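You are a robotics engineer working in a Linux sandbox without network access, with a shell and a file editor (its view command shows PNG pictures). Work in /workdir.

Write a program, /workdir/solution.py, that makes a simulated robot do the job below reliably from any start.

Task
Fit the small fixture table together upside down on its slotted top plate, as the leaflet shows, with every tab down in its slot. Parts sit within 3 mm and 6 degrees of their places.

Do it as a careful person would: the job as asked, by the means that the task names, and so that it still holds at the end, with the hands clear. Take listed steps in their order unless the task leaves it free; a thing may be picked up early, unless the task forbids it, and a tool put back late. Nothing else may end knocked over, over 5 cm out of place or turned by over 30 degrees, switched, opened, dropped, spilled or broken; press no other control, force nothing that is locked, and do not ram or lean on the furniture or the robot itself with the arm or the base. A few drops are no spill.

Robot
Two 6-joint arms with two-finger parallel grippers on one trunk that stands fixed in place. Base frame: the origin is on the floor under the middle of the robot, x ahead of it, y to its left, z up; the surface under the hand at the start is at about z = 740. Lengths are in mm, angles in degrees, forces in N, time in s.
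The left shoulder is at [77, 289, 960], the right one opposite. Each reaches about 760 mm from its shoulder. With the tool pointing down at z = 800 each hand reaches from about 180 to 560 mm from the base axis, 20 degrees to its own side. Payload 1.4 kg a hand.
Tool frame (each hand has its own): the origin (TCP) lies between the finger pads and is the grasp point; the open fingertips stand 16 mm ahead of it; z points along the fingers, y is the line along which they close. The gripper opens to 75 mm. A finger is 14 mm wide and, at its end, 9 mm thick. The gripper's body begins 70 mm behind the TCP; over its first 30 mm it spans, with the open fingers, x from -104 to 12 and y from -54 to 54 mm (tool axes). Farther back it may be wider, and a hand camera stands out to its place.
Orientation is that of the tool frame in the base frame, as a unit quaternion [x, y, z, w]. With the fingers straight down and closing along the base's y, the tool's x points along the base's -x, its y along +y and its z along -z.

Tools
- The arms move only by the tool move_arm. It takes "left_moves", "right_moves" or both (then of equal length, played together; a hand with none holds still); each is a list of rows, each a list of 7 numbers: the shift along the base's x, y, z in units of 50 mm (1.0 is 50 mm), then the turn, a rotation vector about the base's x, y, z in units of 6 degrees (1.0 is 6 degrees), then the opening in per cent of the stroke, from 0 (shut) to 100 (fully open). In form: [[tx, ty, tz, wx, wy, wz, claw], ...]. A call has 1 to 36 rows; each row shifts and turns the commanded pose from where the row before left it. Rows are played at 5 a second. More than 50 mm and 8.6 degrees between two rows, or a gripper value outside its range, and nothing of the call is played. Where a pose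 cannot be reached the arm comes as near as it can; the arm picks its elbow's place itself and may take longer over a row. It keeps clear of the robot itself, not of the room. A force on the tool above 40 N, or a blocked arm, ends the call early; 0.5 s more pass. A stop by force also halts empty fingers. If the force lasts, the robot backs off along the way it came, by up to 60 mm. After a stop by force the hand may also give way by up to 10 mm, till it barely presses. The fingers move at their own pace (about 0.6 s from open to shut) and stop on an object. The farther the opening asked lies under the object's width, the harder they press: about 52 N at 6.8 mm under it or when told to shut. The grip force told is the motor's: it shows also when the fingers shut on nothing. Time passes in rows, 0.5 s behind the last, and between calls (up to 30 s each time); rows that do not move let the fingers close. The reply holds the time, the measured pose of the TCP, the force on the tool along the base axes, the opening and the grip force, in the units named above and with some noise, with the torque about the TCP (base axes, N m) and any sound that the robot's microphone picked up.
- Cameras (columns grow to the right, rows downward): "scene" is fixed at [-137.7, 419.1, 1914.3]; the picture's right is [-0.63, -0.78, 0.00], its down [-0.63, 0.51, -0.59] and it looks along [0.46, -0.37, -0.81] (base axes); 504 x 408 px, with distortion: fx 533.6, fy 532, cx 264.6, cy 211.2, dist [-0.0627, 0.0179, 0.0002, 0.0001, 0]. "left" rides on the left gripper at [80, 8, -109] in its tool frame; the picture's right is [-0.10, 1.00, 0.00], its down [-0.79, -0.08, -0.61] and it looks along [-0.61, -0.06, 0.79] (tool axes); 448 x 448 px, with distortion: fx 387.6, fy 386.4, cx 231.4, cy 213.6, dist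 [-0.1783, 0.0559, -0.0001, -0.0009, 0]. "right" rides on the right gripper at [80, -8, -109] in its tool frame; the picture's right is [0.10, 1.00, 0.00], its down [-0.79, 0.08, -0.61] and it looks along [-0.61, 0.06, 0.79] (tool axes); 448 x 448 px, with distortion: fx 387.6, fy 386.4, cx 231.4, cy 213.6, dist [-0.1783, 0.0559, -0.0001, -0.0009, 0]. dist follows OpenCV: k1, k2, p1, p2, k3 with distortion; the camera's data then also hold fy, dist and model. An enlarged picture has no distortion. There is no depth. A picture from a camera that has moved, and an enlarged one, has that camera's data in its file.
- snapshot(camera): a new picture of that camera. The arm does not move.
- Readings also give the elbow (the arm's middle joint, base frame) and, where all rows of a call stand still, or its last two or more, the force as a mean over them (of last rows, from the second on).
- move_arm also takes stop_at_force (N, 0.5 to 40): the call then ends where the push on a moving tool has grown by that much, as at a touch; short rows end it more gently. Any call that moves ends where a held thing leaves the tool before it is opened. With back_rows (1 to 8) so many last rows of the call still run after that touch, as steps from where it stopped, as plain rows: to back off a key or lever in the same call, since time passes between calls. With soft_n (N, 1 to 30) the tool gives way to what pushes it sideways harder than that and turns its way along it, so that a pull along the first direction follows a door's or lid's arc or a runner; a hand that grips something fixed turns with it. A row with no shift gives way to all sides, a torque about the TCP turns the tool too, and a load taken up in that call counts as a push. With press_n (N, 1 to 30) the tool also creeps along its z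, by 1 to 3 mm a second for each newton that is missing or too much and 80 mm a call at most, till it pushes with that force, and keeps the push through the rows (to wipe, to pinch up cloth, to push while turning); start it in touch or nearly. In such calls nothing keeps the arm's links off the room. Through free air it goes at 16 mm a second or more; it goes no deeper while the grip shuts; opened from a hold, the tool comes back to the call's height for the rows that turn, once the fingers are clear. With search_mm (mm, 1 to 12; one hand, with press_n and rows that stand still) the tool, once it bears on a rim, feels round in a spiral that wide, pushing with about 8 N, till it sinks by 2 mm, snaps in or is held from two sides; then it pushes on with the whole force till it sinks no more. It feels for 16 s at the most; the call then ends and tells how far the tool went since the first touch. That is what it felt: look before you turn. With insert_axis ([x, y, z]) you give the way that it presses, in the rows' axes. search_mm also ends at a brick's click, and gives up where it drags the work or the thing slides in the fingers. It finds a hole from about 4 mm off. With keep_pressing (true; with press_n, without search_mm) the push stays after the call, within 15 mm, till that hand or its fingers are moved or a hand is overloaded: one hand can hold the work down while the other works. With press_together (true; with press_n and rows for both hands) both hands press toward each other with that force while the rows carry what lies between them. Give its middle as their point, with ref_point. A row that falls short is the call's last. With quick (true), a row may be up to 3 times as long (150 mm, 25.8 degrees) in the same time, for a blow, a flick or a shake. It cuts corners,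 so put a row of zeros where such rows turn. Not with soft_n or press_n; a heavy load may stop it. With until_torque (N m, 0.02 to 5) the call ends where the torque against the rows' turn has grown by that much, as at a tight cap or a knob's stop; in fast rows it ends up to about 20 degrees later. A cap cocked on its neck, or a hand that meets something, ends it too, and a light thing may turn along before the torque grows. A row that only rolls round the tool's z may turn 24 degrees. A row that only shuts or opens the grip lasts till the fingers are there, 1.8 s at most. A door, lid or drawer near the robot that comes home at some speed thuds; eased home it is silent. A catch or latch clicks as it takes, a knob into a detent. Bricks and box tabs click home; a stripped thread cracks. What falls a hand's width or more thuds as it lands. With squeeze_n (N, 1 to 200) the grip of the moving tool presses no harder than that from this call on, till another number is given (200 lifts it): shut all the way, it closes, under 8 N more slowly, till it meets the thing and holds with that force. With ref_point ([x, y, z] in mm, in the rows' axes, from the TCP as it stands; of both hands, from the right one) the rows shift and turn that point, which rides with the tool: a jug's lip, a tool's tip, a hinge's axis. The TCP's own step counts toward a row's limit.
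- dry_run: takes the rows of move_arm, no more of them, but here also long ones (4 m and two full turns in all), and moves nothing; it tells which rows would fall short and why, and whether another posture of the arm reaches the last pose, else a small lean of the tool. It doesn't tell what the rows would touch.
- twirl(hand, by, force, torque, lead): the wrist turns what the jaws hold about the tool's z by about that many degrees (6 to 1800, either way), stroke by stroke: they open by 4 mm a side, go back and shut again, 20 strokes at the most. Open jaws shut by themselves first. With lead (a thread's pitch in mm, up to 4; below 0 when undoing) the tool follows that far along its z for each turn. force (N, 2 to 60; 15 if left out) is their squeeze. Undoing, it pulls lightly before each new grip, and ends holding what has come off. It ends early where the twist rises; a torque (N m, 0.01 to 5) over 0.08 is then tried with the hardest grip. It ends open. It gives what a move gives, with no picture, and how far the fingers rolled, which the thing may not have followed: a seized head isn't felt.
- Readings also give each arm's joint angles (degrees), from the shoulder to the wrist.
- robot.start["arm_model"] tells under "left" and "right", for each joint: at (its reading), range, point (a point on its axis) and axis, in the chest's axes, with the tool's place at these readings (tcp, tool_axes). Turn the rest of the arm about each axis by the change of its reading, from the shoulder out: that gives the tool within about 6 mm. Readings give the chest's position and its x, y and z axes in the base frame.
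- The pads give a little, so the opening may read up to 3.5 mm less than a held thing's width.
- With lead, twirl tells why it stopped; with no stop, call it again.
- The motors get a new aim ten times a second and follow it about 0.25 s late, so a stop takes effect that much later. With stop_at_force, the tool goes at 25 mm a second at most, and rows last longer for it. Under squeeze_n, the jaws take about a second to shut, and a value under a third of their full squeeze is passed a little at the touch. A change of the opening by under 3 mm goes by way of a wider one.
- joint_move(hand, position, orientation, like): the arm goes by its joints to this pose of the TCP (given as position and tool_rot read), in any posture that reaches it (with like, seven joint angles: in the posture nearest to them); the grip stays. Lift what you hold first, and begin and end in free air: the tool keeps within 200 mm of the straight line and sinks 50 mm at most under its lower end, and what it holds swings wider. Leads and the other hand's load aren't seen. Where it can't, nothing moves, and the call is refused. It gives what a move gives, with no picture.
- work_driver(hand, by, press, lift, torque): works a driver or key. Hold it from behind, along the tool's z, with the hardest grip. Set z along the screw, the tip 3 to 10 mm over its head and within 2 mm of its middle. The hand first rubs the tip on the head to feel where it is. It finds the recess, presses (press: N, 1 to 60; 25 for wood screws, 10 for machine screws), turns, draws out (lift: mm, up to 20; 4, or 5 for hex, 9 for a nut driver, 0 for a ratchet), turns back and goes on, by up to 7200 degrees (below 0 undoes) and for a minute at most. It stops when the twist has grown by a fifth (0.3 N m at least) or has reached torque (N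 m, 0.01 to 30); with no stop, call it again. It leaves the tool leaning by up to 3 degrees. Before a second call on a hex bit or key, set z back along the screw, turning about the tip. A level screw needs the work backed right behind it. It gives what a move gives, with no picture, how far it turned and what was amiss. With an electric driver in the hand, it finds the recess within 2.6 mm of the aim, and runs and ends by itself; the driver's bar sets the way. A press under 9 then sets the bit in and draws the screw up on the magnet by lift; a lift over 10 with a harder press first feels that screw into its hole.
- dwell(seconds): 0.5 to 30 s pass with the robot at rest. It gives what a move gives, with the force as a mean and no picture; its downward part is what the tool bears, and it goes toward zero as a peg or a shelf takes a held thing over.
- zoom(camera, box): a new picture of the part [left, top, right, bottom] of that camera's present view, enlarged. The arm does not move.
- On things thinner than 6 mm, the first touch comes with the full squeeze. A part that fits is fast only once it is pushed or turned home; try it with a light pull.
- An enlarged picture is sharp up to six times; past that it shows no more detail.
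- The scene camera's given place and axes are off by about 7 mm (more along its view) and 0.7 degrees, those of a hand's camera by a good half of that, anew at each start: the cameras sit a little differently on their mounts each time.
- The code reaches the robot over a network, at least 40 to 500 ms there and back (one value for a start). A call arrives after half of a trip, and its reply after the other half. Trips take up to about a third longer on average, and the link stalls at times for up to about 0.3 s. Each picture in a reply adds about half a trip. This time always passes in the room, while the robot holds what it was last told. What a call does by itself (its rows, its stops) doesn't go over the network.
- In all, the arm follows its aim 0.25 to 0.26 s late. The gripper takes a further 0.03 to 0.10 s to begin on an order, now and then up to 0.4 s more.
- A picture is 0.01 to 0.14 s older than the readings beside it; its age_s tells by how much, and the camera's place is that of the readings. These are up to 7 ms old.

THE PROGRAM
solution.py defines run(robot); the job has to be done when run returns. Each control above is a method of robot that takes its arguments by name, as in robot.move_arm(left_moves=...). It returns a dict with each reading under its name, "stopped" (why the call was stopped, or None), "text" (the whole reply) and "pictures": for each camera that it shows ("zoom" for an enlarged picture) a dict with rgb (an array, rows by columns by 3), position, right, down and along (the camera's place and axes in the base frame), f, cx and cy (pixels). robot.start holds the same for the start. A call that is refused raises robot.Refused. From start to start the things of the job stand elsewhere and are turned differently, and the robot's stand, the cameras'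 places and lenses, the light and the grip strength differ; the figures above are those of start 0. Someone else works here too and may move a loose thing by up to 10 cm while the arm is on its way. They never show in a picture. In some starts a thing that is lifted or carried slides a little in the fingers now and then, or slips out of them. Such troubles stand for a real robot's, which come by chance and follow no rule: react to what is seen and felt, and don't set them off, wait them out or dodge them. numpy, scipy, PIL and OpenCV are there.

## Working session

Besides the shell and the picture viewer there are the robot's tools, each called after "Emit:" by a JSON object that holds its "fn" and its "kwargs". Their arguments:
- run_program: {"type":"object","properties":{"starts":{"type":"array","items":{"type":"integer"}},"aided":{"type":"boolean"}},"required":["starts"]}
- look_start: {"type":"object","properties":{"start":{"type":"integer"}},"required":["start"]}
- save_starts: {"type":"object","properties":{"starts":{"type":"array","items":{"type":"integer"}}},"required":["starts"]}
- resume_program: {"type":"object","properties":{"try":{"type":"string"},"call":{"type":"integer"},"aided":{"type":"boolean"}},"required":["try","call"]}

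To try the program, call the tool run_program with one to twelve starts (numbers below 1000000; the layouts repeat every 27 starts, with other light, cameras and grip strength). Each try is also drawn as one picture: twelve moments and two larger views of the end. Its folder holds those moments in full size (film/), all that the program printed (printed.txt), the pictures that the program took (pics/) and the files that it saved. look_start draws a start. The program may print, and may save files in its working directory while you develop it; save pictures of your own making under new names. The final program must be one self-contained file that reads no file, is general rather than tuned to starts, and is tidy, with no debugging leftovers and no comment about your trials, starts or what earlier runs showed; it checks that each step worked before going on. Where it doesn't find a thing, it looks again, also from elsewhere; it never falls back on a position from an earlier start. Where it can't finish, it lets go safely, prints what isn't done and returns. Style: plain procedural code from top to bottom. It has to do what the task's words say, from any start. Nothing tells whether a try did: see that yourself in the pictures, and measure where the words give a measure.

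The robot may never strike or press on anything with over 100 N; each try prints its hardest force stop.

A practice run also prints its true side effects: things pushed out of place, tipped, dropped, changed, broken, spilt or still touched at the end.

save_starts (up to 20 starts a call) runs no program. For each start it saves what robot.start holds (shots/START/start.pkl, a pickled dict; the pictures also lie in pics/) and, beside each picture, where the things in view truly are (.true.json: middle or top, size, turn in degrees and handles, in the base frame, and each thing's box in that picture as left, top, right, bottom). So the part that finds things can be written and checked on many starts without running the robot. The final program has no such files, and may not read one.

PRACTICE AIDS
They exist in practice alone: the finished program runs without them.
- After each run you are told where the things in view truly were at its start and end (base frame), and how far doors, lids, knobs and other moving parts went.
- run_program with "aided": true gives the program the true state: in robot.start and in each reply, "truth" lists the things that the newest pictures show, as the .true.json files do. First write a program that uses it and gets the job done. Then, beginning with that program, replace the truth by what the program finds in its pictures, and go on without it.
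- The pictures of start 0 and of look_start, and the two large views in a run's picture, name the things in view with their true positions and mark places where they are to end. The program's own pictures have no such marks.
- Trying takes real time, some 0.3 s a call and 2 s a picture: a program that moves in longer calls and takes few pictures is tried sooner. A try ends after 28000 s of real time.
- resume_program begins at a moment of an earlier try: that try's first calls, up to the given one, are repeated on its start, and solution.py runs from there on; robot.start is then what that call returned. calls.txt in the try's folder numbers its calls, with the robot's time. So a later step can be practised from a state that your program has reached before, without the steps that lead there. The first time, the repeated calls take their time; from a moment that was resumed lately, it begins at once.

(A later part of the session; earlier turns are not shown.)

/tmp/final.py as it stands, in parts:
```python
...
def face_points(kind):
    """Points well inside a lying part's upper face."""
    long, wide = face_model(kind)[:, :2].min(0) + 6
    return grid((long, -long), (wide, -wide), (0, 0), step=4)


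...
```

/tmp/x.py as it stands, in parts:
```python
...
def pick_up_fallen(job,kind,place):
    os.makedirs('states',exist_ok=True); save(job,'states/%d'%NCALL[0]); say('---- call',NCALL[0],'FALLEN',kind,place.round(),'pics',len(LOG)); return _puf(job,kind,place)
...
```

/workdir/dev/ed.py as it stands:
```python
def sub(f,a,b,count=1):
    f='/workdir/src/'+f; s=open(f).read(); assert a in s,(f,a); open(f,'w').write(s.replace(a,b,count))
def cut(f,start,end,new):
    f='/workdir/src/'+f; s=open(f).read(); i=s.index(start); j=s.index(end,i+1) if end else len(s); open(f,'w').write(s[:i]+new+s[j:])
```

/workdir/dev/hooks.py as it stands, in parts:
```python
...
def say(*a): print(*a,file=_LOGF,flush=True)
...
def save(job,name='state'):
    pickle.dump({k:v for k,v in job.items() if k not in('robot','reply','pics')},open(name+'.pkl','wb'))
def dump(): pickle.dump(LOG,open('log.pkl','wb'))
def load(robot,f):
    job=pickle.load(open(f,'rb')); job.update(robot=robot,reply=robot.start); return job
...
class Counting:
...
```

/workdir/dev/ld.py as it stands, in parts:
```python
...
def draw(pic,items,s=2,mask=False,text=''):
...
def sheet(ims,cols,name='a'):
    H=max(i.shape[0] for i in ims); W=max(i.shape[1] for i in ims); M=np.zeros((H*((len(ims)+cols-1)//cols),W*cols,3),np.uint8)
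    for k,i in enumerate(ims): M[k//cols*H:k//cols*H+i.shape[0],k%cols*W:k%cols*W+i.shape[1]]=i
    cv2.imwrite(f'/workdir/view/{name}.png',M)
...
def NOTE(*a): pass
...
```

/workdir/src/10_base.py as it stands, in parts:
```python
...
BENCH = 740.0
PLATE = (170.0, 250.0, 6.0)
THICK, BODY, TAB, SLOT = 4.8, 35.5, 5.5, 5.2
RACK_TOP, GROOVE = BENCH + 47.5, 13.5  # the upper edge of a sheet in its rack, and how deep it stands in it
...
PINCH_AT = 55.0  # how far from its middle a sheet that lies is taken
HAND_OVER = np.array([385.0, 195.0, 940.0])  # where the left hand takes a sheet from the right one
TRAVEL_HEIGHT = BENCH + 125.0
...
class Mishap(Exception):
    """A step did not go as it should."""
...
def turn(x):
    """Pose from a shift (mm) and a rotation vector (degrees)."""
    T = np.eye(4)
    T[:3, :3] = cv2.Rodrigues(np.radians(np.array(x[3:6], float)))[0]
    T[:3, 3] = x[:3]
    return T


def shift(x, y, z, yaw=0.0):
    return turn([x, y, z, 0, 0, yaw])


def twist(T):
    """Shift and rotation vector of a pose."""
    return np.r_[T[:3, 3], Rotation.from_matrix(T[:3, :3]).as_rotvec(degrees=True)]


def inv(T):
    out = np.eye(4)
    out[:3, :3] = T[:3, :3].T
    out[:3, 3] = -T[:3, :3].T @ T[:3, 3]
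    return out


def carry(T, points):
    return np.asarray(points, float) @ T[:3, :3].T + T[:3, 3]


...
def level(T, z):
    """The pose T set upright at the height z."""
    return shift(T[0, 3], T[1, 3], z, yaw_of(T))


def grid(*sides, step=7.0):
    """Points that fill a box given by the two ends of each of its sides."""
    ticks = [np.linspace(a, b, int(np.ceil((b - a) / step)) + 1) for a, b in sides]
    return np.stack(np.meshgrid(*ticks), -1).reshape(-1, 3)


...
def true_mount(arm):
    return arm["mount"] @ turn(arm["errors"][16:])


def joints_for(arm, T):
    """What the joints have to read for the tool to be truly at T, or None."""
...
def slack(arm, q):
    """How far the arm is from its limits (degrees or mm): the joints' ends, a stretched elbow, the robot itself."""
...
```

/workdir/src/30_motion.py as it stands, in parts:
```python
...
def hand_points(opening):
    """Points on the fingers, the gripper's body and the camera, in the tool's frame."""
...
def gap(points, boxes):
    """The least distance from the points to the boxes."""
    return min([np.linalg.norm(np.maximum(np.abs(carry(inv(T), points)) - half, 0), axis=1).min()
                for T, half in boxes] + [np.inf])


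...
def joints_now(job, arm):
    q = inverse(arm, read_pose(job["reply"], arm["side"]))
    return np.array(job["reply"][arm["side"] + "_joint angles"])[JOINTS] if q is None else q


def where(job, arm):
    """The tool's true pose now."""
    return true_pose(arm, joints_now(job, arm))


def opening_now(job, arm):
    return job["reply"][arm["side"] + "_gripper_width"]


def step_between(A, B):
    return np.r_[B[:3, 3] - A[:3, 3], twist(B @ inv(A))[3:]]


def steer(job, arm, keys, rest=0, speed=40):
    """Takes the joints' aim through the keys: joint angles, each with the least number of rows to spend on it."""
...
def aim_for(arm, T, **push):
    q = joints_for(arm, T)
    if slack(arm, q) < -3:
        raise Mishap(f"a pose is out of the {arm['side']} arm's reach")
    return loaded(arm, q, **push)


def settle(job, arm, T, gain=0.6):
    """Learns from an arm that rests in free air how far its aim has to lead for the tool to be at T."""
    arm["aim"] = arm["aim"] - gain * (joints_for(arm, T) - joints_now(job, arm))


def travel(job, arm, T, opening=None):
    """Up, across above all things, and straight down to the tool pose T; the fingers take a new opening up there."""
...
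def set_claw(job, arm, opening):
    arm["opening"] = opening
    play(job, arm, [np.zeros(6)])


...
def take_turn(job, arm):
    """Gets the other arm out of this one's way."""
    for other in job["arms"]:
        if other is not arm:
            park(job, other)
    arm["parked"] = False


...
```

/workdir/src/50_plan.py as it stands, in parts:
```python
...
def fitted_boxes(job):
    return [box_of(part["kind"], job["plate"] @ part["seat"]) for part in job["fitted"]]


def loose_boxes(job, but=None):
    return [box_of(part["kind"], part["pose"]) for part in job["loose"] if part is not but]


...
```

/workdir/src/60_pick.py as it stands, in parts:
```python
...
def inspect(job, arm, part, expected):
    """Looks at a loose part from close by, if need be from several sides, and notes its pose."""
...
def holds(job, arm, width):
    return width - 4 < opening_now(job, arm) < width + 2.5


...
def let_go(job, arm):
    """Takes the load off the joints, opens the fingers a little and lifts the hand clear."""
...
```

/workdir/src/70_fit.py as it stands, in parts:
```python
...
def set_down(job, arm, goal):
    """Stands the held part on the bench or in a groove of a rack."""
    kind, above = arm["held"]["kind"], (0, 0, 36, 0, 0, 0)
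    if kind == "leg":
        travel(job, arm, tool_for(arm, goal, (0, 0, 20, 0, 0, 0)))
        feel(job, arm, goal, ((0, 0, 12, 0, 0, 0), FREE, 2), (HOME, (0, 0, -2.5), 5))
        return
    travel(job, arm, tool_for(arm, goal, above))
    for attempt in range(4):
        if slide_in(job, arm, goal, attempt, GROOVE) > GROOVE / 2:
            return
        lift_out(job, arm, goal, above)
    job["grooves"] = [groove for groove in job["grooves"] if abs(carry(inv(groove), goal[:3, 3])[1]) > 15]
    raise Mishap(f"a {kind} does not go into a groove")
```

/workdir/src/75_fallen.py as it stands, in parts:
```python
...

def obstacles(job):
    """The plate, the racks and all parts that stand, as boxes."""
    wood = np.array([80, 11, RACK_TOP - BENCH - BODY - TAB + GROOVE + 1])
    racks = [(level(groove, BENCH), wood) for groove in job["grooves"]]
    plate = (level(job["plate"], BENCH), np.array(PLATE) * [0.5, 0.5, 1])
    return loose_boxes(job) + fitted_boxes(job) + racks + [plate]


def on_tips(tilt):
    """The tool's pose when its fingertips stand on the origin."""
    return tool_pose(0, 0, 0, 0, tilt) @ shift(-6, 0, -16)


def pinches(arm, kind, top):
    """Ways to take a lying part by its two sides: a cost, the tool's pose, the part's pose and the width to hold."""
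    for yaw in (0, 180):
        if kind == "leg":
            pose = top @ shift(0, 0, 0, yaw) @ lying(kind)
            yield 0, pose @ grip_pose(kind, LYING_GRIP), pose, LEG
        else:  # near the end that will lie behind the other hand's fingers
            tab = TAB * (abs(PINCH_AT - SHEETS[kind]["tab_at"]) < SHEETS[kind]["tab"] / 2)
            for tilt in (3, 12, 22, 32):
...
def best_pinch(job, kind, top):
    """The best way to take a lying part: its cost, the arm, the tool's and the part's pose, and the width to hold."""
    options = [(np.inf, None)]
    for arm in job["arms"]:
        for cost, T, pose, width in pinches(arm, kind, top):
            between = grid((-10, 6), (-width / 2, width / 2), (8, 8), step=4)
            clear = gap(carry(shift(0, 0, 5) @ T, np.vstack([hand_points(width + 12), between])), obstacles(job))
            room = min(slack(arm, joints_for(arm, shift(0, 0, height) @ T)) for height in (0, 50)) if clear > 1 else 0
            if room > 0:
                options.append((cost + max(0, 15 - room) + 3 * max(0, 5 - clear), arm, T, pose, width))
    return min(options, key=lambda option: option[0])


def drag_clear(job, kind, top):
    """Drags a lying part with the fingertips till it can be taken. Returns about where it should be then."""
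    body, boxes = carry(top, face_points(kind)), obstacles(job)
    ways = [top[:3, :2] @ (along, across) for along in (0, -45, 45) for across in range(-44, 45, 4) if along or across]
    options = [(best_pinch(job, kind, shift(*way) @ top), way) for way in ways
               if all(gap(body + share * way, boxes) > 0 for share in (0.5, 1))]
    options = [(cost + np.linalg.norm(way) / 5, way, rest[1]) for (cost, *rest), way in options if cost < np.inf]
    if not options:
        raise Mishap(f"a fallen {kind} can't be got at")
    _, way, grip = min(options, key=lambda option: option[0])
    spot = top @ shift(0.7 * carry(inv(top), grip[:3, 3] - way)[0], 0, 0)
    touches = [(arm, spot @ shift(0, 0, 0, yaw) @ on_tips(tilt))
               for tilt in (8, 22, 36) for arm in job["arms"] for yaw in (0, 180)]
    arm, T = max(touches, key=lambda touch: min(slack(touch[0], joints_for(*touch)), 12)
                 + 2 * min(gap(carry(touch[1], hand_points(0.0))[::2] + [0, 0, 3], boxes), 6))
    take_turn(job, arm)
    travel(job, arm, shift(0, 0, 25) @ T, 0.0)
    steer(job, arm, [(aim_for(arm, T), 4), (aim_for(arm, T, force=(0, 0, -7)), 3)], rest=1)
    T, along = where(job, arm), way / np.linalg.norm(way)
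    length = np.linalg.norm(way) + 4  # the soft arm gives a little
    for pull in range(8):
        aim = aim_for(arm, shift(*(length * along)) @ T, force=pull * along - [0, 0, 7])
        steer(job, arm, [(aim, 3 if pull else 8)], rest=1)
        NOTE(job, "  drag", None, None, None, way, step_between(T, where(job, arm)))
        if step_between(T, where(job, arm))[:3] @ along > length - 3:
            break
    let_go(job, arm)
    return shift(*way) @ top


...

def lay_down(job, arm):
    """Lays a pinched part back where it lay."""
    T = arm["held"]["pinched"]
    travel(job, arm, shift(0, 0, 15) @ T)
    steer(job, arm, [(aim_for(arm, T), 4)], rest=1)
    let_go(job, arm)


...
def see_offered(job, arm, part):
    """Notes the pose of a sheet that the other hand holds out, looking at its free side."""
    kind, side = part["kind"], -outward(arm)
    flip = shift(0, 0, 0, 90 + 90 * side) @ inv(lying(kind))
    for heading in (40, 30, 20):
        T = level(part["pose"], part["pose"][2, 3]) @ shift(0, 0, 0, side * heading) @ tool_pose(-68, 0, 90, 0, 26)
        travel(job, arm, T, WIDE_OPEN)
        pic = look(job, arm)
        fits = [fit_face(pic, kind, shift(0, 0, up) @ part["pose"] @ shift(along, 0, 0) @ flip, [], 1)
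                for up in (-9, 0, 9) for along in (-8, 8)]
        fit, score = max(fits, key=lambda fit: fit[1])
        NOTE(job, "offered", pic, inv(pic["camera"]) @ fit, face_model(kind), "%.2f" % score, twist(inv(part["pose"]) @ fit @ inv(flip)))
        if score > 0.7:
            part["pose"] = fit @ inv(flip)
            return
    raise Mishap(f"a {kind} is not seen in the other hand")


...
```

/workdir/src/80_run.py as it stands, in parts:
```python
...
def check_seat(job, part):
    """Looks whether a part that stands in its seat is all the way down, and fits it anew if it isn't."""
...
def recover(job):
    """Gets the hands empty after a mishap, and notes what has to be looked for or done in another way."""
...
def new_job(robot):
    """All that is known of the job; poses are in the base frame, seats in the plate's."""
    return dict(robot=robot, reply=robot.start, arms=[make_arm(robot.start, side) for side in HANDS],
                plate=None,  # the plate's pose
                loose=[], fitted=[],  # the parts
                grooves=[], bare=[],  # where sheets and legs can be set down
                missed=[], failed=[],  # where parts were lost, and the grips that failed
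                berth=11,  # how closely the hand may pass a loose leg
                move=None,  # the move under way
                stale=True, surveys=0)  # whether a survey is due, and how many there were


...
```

View /workdir/view/a.png

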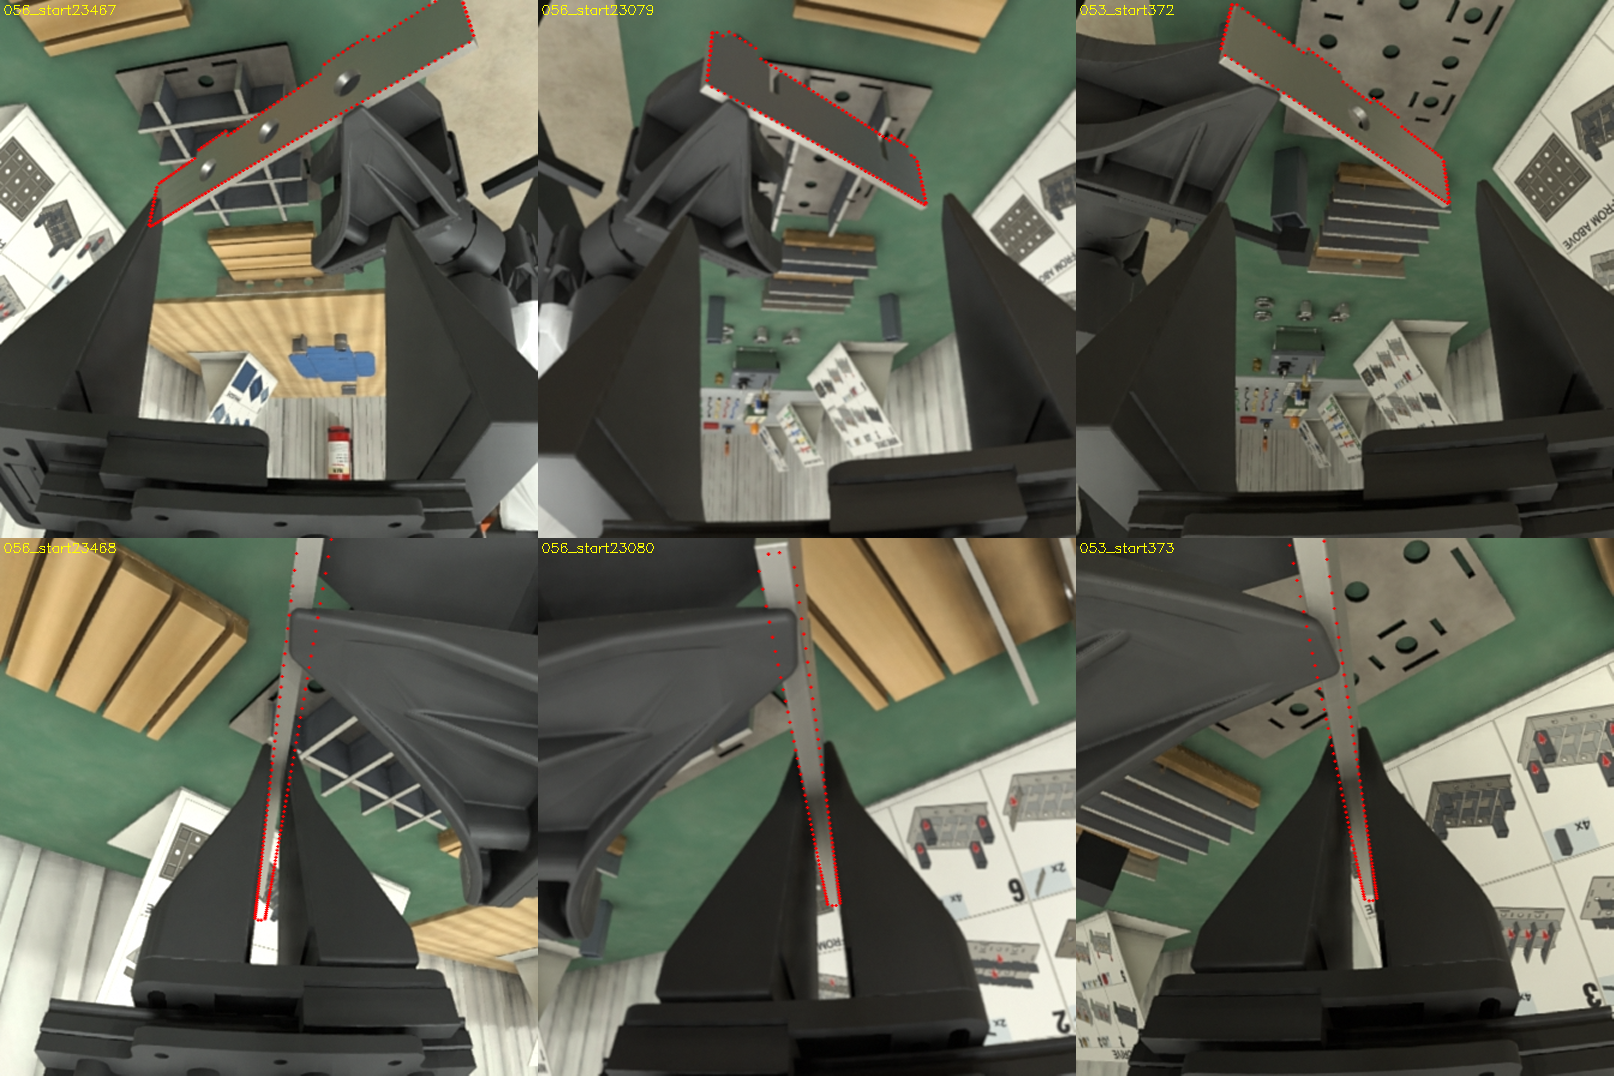

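```bash
cd /workdir; mkdir -p old/src_056; cp src/* old/src_056/; cat dev/ed.py; cat > /tmp/e.py <<'E'
exec(open('dev/ed.py').read())
F='75_fallen.py'
cut(F,'def obstacles(job):','def on_tips','''def obstacles(job):
    """The racks and the plate, as boxes with a margin."""
    wood = np.array([81, 12, RACK_TOP - BENCH - BODY - TAB + GROOVE + 1])
    boxes = [(groove, wood) for groove in job["grooves"]] + [(job["plate"], np.array(PLATE) * [0.5, 0.5, 1])]
    return [(level(T, BENCH), half + np.array([1, 1, 0]) * job["margin"]) for T, half in boxes]


def room_to_pinch(job, T, width):
    """How far the open fingers are from things at the tool pose T; a part that stands may guide them a little."""
    between = grid((-10, 6), (-width / 2, width / 2), (8, 8), step=4)
    groups = ((12, obstacles(job)), (max(2 * job["margin"] - 3, 0), loose_boxes(job) + fitted_boxes(job)))
    return min(gap(carry(shift(0, 0, 5) @ T, np.vstack([hand_points(width + spare), between])), boxes)
               for spare, boxes in groups)


def overlap(points, boxes):
    """How many of the points lie in the boxes."""
    return sum((np.abs(carry(inv(T), points)) < half).all(1).sum() for T, half in boxes)


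''')
sub(F,'''            between = grid((-10, 6), (-width / 2, width / 2), (8, 8), step=4)
            clear = gap(carry(shift(0, 0, 5) @ T, np.vstack([hand_points(width + 12), between])), obstacles(job))
''','''            clear = room_to_pinch(job, T, width)
''')
cut(F,'def drag_clear','def lay_down','''def plan_drag(job, kind, top):
    """The best way to drag a lying part till it can be taken: its cost, the shift, and the tool's pose to take it."""
    body = carry(top @ shift(0, 0, -THICK / 2), face_points(kind))
    boxes, best = obstacles(job) + loose_boxes(job) + fitted_boxes(job), (np.inf, None, None)
    ways = [top[:3, :2] @ (along, across) for along in (0, -35, 35, -60, 60, -85, 85) for across in range(-45, 46, 5)]
    for way in sorted(ways, key=np.linalg.norm)[1:]:
        length = np.linalg.norm(way)
        if length / 5 < best[0] and all(overlap(body + share * way, boxes) <= overlap(body, boxes) for share in (0.5, 1)):
            cost, _, *grip = best_pinch(job, kind, shift(*way) @ top)
            if cost + length / 5 < best[0]:  # it should also do if the part stops short or goes on
                cost += sum(6 * (best_pinch(job, kind, shift(*(way + more * way / length)) @ top)[1] is None)
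                            for more in (-5, 5))
                best = min(best, (cost + length / 5, way, grip[0]), key=lambda option: option[0])
    return best


def drag_clear(job, kind, top):
    """Drags a lying part with the fingertips till it can be taken. Returns about where it should be then."""
    _, way, grip = plan_drag(job, kind, top)
    if way is None:
        job["margin"] -= 3
        raise Mishap(f"a fallen {kind} can't be got at")
    boxes = obstacles(job) + loose_boxes(job) + fitted_boxes(job)
    along = carry(inv(top), grip[:3, 3] - way)[0]
    touches = [(arm, top @ shift(share * along, 0, 0, yaw) @ on_tips(tilt))
               for share in (0.7, 0) for tilt in (8, 22, 36) for arm in job["arms"] for yaw in (0, 180)]
    arm, T = max(touches, key=lambda touch: sum(
        min(slack(touch[0], joints_for(touch[0], T)), 12) + 2 * min(gap(carry(T, hand_points(0.0))[::2] + [0, 0, 3], boxes), 6)
        for T in (touch[1], shift(*way) @ touch[1])))
    take_turn(job, arm)
    travel(job, arm, shift(0, 0, 25) @ T, 0.0)
    steer(job, arm, [(aim_for(arm, T), 4), (aim_for(arm, T, force=(0, 0, -8)), 3)], rest=1)
    T, along = where(job, arm), way / np.linalg.norm(way)
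    length = np.linalg.norm(way) + 9  # the joints have some play
    for pull in range(10):
        aim = aim_for(arm, shift(*(length * along)) @ T, force=pull * along - [0, 0, 8])
        steer(job, arm, [(aim, 3 if pull else 8)], rest=1)
        NOTE(job, "  drag", None, None, None, way, step_between(T, where(job, arm)))
        if step_between(T, where(job, arm))[:3] @ along > length - 2:
            break
    let_go(job, arm)
    return shift(*way) @ top


def pinch(job, arm, kind, T, pose, width):
    """Takes a lying part by its two sides; for a sheet the fingertips go down to what it lies on."""
    travel(job, arm, shift(0, 0, 45) @ T, width + 12)
    steer(job, arm, [(aim_for(arm, shift(0, 0, 12) @ T), 4)], rest=2)
    settle(job, arm, shift(0, 0, 12) @ T)
    deeper = 0 if kind == "leg" else 5
    low = shift(0, 0, -deeper) @ T
    steer(job, arm, [(aim_for(arm, low), 4)])
    for aside in (0, 4, -4, 6, -6):  # a finger that has landed on an edge is pushed off it
        steer(job, arm, [(aim_for(arm, low, force=aside * T[:3, 1] - [0, 0, 0.6 * deeper]), 4 if aside else 2)], rest=1)
        NOTE(job, "pinch", None, None, None, aside, step_between(T, where(job, arm)))
        if where(job, arm)[2, 3] < low[2, 3] + 7:
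            break
    set_claw(job, arm, 0.0)
    NOTE(job, "pinched", None, None, None, step_between(T, where(job, arm)), opening_now(job, arm))
    if not holds(job, arm, width) and (kind == "leg" or not BODY - 4 < opening_now(job, arm) < BODY + TAB + 2):
        job["margin"] += 3
        raise Mishap(f"the fingers closed on no fallen {kind}")
    off = twist(inv(T) @ where(job, arm)) * [1, 0, 1, 0, 1, 0]
    seen = inv(T @ turn(off) @ true_mount(arm)) @ pose
    arm["held"] = dict(kind=kind, width=opening_now(job, arm) + 1, move=None, pinched=where(job, arm),
                       taken=seen, seen=seen)
    job["margin"] = MARGIN


''')
sub(F,'for up in (-9, 0, 9) for along in (-8, 8)]','for up in (-9, 0, 9) for along in (-15, -5, 5, 15)]')
sub('10_base.py','HAND_OVER = ','MARGIN = 3.0  # the room to leave between the fingers and other things, for a start, when taking a part that lies\nHAND_OVER = ')
sub('80_run.py','''                berth=11,  # how closely the hand may pass a loose leg
''','''                berth=11,  # how closely the hand may pass a loose leg
                margin=MARGIN,  # and other things, when it takes a part that lies
''')
sub('70_fit.py','kind, above = arm["held"]["kind"], (0, 0, 36, 0, 0, 0)','kind, above = arm["held"]["kind"], (0, 0, 48, 0, 0, 0)')
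E
python3 /tmp/e.py
cat > dev/x_res.py <<'E'
_play=play
def play(job,arm,rows):
    _play(job,arm,rows)
    if BOTH and all(not a['parked'] for a in job['arms']): say('      both',arm['side'],len(rows),*[np.round(where(job,a)[:3,3],1) for a in job['arms']],np.round(job['reply']['left_force'],1),np.round(job['reply']['right_force'],1))
def run(robot):
    job=load(Counting(robot),'/workdir/runs/RUN/states/CALL.pkl')
    job['missed']=[]; job['margin']=MARGIN
    for a in job['arms']: a['aim']=joints_now(job,a)
    kind,place=WHAT
    job['loose']=[p for p in job['loose'] if not(p['kind']==kind and np.linalg.norm(p['pose'][:2,3]-place[:2])<15)]
    for _ in range(3):
      try:
        pick_up_fallen(job,kind,np.array(place,float))
        if kind=='leg':
            p=job['loose'][-1]; inspect(job,[a for a in job['arms'] if not a['parked']][0],p,p['pose'])
        elif job['loose'][-1]['seat'] is not None: check_seat(job,job['loose'][-1])
        break
      except Mishap as e:
        say('MISHAP',e); print(e); recover(job)
        if job['missed']: place=job['missed'][-1][1]
      finally:
        save(job); dump()
E
cat > dev/res.sh <<'E'
# usage: res.sh RUN CALL "WHAT" BOTH
(echo "BOTH=${4:-0}"; sed "s#runs/RUN/#runs/$1/#; s#states/CALL#states/$2#; s#=WHAT#=$3#" /workdir/dev/x_res.py) > /tmp/x.py; sh /workdir/dev/mk.sh
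E
python3 - <<'E'
exec(open('dev/ld.py').read())
for run,call,kind,tw in (('056_start226',108,'long rib',[411.5,217.6,747.1,0,0,-1.8]),('056_start241',191,'cross rib',None),('056_start216',140,'cross rib',None)):
    job=pickle.load(open(f'runs/{run}/states/{call}.pkl','rb')); job['margin']=3
    ls=[l for l in open(f'runs/{run}/log.txt') if ' lying ' in l]
    for l in ls[:1]+ls[-1:]:
        tw=np.array(l.split('[')[1].split(']')[0].split(),float); top=turn(tw)
        t=time.time(); b=best_pinch(job,kind,top); d=plan_drag(job,kind,top); print(run,tw,b[0],d[:2],'%.1f s'%(time.time()-t))
E
```

```text
def sub(f,a,b,count=1):
    f='/workdir/src/'+f; s=open(f).read(); assert a in s,(f,a); open(f,'w').write(s.replace(a,b,count))
def cut(f,start,end,new):
    f='/workdir/src/'+f; s=open(f).read(); i=s.index(start); j=s.index(end,i+1) if end else len(s); open(f,'w').write(s[:i]+new+s[j:])
056_start226 [411.5 217.6 747.1  -0.    0.   -1.8] inf (np.float64(13.000000000000002), array([-59.97,   1.88,   0.  ])) 8.6 s
056_start226 [410.2 210.4 746.9  -0.    0.1   1.5] inf (np.float64(13.041594578792296), array([-60.11,   3.43,   0.1 ])) 7.5 s
056_start241 [419.  -71.  754.2   7.9   2.2 -13.7] inf (np.float64(19.213417321698614), array([2.39, 9.62, 1.32])) 3.3 s
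056_start241 [425.1 -81.6 746.   -0.    0.    3.8] inf (np.float64(19.333333333333332), array([59.87,  3.98,  0.  ])) 2.5 s
056_start216 [ 547.4 -327.9  768.1    0.     0.     1. ] inf (np.float64(9.333333333333332), array([-0.17, 10.  ,  0.  ])) 4.3 s
056_start216 [ 549.9 -318.9  768.2   -0.     0.    -0.2] 8.732481795898966 (np.float64(8.333333333333332), array([0.02, 5.  , 0.  ])) 4.8 s
```

```bash
cd /workdir; sh dev/res.sh 056_start226 80 "('long rib',[414,254,789])" 1
```

```text
(no output)
```

Emit:
{"fn": "resume_program", "kwargs": {"try": "056_start226", "call": 80}}

```text
start 226: the program ran to its end; ended at 545 s after 129 calls; force stops 0; side effects: none; picture: runs/057_start226/film.png
truly, at the start (base frame, mm): long rib middle [404.0, 307.0, 767.0], turned 0.0 degrees; long rib middle [404.0, 261.0, 767.0], turned 0.0 degrees; cross rib middle [444.0, -125.0, 767.0], turned 0.0 degrees; cross rib middle [444.0, -165.0, 767.0], turned 0.0 degrees; cross rib middle [444.0, -205.0, 767.0], turned 0.0 degrees; cross rib middle [444.0, -245.0, 767.0], turned 0.0 degrees; long apron middle [404.0, 399.0, 767.0], turned 0.0 degrees; long apron middle [404.0, 353.0, 767.0], turned 0.0 degrees; short apron middle [444.0, -285.0, 767.0], turned 0.0 degrees; short apron middle [444.0, -325.0, 767.0], turned 0.0 degrees; square leg middle [310.0, -172.0, 785.0], turned -164.0 degrees; square leg middle [387.0, -424.0, 785.0], turned -91.0 degrees; square leg middle [241.0, -240.0, 785.0], turned -92.0 degrees; square leg middle [287.0, -331.0, 785.0], turned 158.0 degrees; slotted top plate middle [389.0, 60.0, 743.0], turned -90.0 degrees; drive roll middle [309.0, -575.0, 746.0], turned -90.0 degrees
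truly, at the end (base frame, mm): long rib middle [404.0, 307.0, 767.0], turned 0.0 degrees; long rib middle [351.0, 57.0, 761.0], turned 91.0 degrees; cross rib middle [444.0, -125.0, 767.0], turned 0.0 degrees; cross rib middle [444.0, -245.0, 767.0], turned 0.0 degrees; long apron middle [404.0, 399.0, 767.0], turned 0.0 degrees; long apron middle [404.0, 353.0, 767.0], turned 0.0 degrees; short apron middle [444.0, -285.0, 767.0], turned 0.0 degrees; short apron middle [444.0, -325.0, 767.0], turned 0.0 degrees; square leg middle [310.0, -172.0, 785.0], turned -164.0 degrees; square leg middle [387.0, -424.0, 785.0], turned -91.0 degrees; square leg middle [241.0, -240.0, 785.0], turned -92.0 degrees; square leg middle [287.0, -331.0, 785.0], turned 158.0 degrees; slotted top plate middle [390.0, 57.0, 743.0], turned -89.0 degrees; leaflet middle [674.0, -51.0, 873.0], turned -89.0 degrees
the fingers closed on no fallen long rib
the fingers closed on no fallen long rib
```

```bash
cd /workdir; cut -c1-150 $(ls -d runs/057*)/log.txt | head -90
```

```text
 222.7 fallen #0 0.86 [415.9 214.  745.3  -0.    0.    1. ]
 230.2 plate #1 1.00 258 [-0.3  0.2  0.1  0.1 -0.2 -0. ] [0.3 0.2 0.5]
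 230.2 lying #1 0.88 [416.4 213.4 746.8  -0.    0.    1.1]
 248.3   drag  [-60.1   3.8   0. ] [-40.8  -0.2   0.4  -0.7  -5.4   0.1]
 250.0   drag  [-60.1   3.8   0. ] [-46.5   0.4   0.4  -0.6  -4.5   0.1]
 251.6   drag  [-60.1   3.8   0. ] [-49.8   0.6   0.4  -0.5  -3.7  -0. ]
 253.3   drag  [-60.1   3.8   0. ] [-55.8   1.5   0.4  -0.4  -2.8  -0.1]
 255.0   drag  [-60.1   3.8   0. ] [-62.9   3.1   0.5  -0.2  -1.3  -0. ]
 256.7   drag  [-60.1   3.8   0. ] [-67.6   4.3   0.4   0.1  -0.2  -0.2]
 265.8 plate #2 0.97 253 [-0.2  0.1  0.7  0.1 -0.2  0. ] [0.4 0.2 0.6]
 265.8 lying #2 0.91 [402.8 213.6 747.8  -0.    0.    0.7]
 284.3   drag  [  0.2 -15.    0. ] [-0.8 -5.3  0.3  4.1 -0.2  0.1]
 286.0   drag  [  0.2 -15.    0. ] [-0.8 -6.3  0.3  4.  -0.1  0.2]
 287.6   drag  [  0.2 -15.    0. ] [ -0.7 -13.8   0.2   2.2   0.2  -0.1]
 289.4   drag  [  0.2 -15.    0. ] [ -0.7 -14.    0.1   2.1   0.3  -0.2]
 291.1   drag  [  0.2 -15.    0. ] [ -0.8 -14.3   0.2   1.9   0.3  -0.3]
 292.8   drag  [  0.2 -15.    0. ] [ -0.8 -14.6   0.2   1.9   0.3  -0.3]
 294.4   drag  [  0.2 -15.    0. ] [  0.6 -29.2   0.2  -1.2  -0.1  -0.6]
 303.5 plate #3 0.98 277 [-0.4 -0.6  0.7  0.1 -0.1  0.1] [0.3 0.2 0.5]
 303.5 lying #3 0.95 [403.9 200.1 746.7  -0.    0.1   0.9]
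 320.3   drag  [-60.   -1.    0.1] [-39.6  -5.4   0.8  -0.5  -5.8   0.4]
 321.9   drag  [-60.   -1.    0.1] [-46.9  -5.    0.5  -0.4  -4.7   0.3]
 323.5   drag  [-60.   -1.    0.1] [-52.5  -4.8   0.4  -0.6  -3.3   0.2]
 325.2   drag  [-60.   -1.    0.1] [-55.8  -4.4   0.3  -0.5  -2.7  -0. ]
 326.9   drag  [-60.   -1.    0.1] [-78.1  -1.1  -0.   -0.    2.1  -0.4]
 336.1 plate #4 0.96 265 [-0.2 -0.4  0.6  0.  -0.2 -0.1] [0.3 0.3 0.5]
 336.1 lying #4 0.96 [363.6 201.8 747.3   0.    0.   -0.5]
 347.1 pinch  0 [ 1.2 -0.2  5.2 -0.1 -0.1 -0.2]
 348.9 pinch  4 [ 1.9  2.1  5.   0.  -0.  -0. ]
 350.7 pinch  -4 [ 2.1 -5.   4.7 -1.8 -0.1 -0. ]
 352.6 pinch  6 [ 2.7 -0.8  4.7 -0.9 -0.1  0. ]
 354.4 pinch  -6 [  3.5 -10.9   4.1  -3.5  -0.5   0.1]
 355.9 pinched  [ 5.3 -5.1  5.  -1.5 -1.1 -0.7] 0.2
MISHAP the fingers closed on no fallen long rib
 364.9 fallen #5 0.96 [363.8 199.8 744.9  -0.    0.   -0.7]
 377.1 plate #6 0.95 269 [-0.7 -2.1  0.6  0.  -0.2  0.4] [0.3 0.2 0.5]
 377.1 lying #6 0.96 [363.7 197.6 746.9  -0.    0.   -1. ]
 389.6 pinch  0 [ 1.   0.1  5.6 -0.2 -0.  -0.3]
 391.5 pinch  4 [ 1.9  2.5  5.2  0.2  0.7 -0.1]
 393.4 pinch  -4 [ 1.  -1.4  5.6 -0.8  0.3 -0.4]
 395.3 pinch  6 [ 1.6  3.1  5.5  0.2  0.3 -0.1]
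 397.3 pinch  -6 [ 3.2 -9.6  4.6 -2.7 -0.2 -0.3]
 398.7 pinched  [ 3.4 -5.5  5.  -1.  -0.1  0. ] 0.0
MISHAP the fingers closed on no fallen long rib
 407.8 fallen #7 0.96 [362.7 197.7 745.4  -0.    0.   -1.2]
 417.8 plate #8 0.96 278 [-0.7 -2.1  0.3  0.  -0.2  0.4] [0.3 0.2 0.5]
 417.8 lying #8 0.96 [363.1 196.4 746.6  -0.    0.   -1.3]
 442.9   drag  [-35.    0.8   0. ] [-15.6  -1.8   0.7  -0.4  -5.9   0.2]
 444.5   drag  [-35.    0.8   0. ] [-20.4  -1.9   0.5  -0.5  -5.3   0.2]
 446.1   drag  [-35.    0.8   0. ] [-25.8  -2.4   0.4  -0.6  -4.    0.1]
 447.8   drag  [-35.    0.8   0. ] [-32.2  -1.4   0.2  -0.5  -2.6  -0. ]
 449.4   drag  [-35.    0.8   0. ] [-37.5  -0.7   0.6  -0.2  -1.5  -0.1]
 451.1   drag  [-35.    0.8   0. ] [-43.2   0.4   0.4  -0.2  -0.2  -0. ]
 460.6 plate #9 0.93 271 [-0.2 -0.5  0.3  0.  -0.2  0.1] [0.4 0.3 0.6]
 460.6 lying #9 0.95 [355.5 196.1 747.    0.    0.   -1.5]
 471.8 pinch  0 [ 0.8 -0.3  0.2 -0.2 -0.1  0.1]
 473.5 pinched  [ 1.3 -0.   0.2 -0.2 -0.2  0.1] 40.6
 481.9 OFFER  [ 57.6  47.8 116.2 -71.6  96.   91.1] 40.6 (20, 0.0) [355.5  50.6] True
      both right 23 [ 333.2 -211.1  917. ] [ 363.5 -261.1 1027.8] [-1.1  1.7 -2.4] [ 0.6  0.7 -1.6]
 487.4 offered #10 0.84 [ 1.6 -4.1  0.2 -0.2  0.4 -1.2]
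      both right 11 [ 333.3 -211.1  917.1] [ 385.3 -195.7  965.9] [-1.3  0.3 -1.8] [ 0.8 -0.7  1.1]
      both right 7 [ 333.3 -211.2  917. ] [ 386.5 -196.5  936.5] [-0.4  0.4 -1.9] [-0.6  0.1  0. ]
 494.6 above  [-0.1  1.4  5.2  0.4 -0.4  0.1]
      both right 1 [ 333.3 -211.2  917. ] [ 386.1 -196.9  930.8] [ 0.4  1.  -1.9] [-3.8 -0.9 -0.5]
      both right 1 [ 333.3 -211.2  917. ] [ 387.  -198.7  929.9] [-0.3  1.8 -1.7] [ 1.  -0.4  0.9]
 496.9 grasp  [-0.1  0.2  1.1  0.2  0.1 -0.1] 4.5
 496.9 held #11 0.82 98 [-0.  -0.  -0.   0.  -0.   0.1]
      both left 1 [ 332.8 -211.4  925.5] [ 386.5 -198.9  929.2] [-0.8  1.6 -2.4] [0.6 0.6 0.8]
      both left 6 [ 291.9 -154.8  910. ] [ 386.3 -198.7  929.1] [ 1.3 -0.9 -3.9] [0.7 0.4 1.1]
      both left 28 [257.6 466.9 979.2] [ 383.3 -199.6  925.6] [ 0.6 -1.5 -0.7] [-0.8 -0.5 -0.8]
 512.4 held #12 0.83 100 [-0.   0.1 -0.  -0.  -0.  -0.1]
 512.4 plate #12 0.89 176 [-0.2  0.2 -0.3 -0.   0.2  0.1] [0.1 0.2 0.2]
 514.9   feel  [-7.   5.  19.   3.   3.2  0. ] -> [-8.   5.1 16.8  2.8  3.5 -0.1]
 517.2   feel  [-7.   5.   9.   3.   3.2  0. ] -> [-6.7  3.6 10.   2.8  3.5 -0. ]
 520.4   feel  [-7.  -2.  10.   3.   3.2  0. ] -> [-7.2 -3.9  9.1  2.3  3.5 -0.2]
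 523.6   feel  [2.  0.  8.1 3.  3.2 0. ] -> [ 1.6 -1.3  6.8  3.1  3.2  0.3]
 525.2   feel  [0.  0.  4.8 0.  1.  0. ] -> [-0.  -0.6  1.3  0.6  0.8  0.1]
 527.5   feel  [ 0.   0.  -0.7  0.   0.   0. ] -> [1.1 0.9 1.1 0.3 0.  0. ]
 529.2   feel  [ 0.   0.  -0.9  0.   0.   0. ] -> [ 0.6 -0.1  1.6 -0.3  0.1  0. ]
 529.2 plate #13 0.93 172 [-0.5  0.1 -0.5 -0.   0.3  0.1] [0.1 0.1 0.1]
 529.2 held #13 0.82 99 [-0.  0. -0.  0. -0. -0.]
 529.2   SEEN  [ 0.8 -0.   1.9 -0.4 -0.  -0.1]
 531.8   feel  [ 8.6 -0.7 -0.2  0.   0.   0. ] -> [ 2.  -1.5  2.4  0.3  0.9 -0.2]
 533.9   feel  [-7.4 -0.7 -0.2  0.   0.   0. ] -> [-2.7 -3.   2.3 -0.9  0.  -0.2]
 535.5   feel  [ 0.6 -0.7 -0.2  0.   0.   0. ] -> [ 0.7 -1.7  2.3 -0.3  0.2  0.1]
 535.5   TUG  4.7 z 1.8
 544.4 plate #14 0.98 351 [ 2.3 -0.5  0.2  0.1 -0.1 -0.3] [0.1 0.1 0.4]
 544.4 seat #14 0.96 110 [ 0.1  0.1  0.6 -0.  -0.1 -0.1]
```

```bash
cd /workdir; python3 - <<'E'
exec(open('dev/ld.py').read())
ims=[]
for r,ns in (('056_start234',[67,68]),('057_start226',[10,11]),('056_start221',[82,83])):
    L=pickle.load(open(f'runs/{r}/log.pkl','rb'))
    ims+=[draw(L[n],[(px[::3],(0,0,255)) for t,px in L[n].get('marks',[])],1.2,text=r+' '+str(n)) for n in ns]
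    for n in ns: print(r,n,twist(L[n]['camera']),L[n]['joints'])
sheet(ims[::2]+ims[1::2],3)
E
```

```text
056_start234 67 [ 334.6  -381.04 1091.88   14.7   145.8    89.53] [  3.46   3.53  89.52  75.06  67.27 -71.07]
056_start234 68 [ 290.58 -262.99 1009.42   61.44  124.05   66.48] [ 19.29   7.45 106.79  43.    87.17 -15.18]
057_start226 10 [ 332.28 -374.26 1088.54   14.68  145.66   89.44] [  4.21   3.45  89.89  76.81  67.98 -70.76]
057_start226 11 [ 295.68 -261.23 1002.72   60.37  124.68   66.65] [ 19.52   8.38 106.66  44.66  87.64 -16.41]
056_start221 82 [ 334.38 -379.11 1091.95   14.59  146.14   89.28] [  4.8    3.6   89.34  73.44  64.61 -68.86]
056_start221 83 [ 294.65 -261.69 1007.65   58.22  125.21   68.13] [ 20.98   7.15 107.17  40.6   83.55 -15.  ]
```

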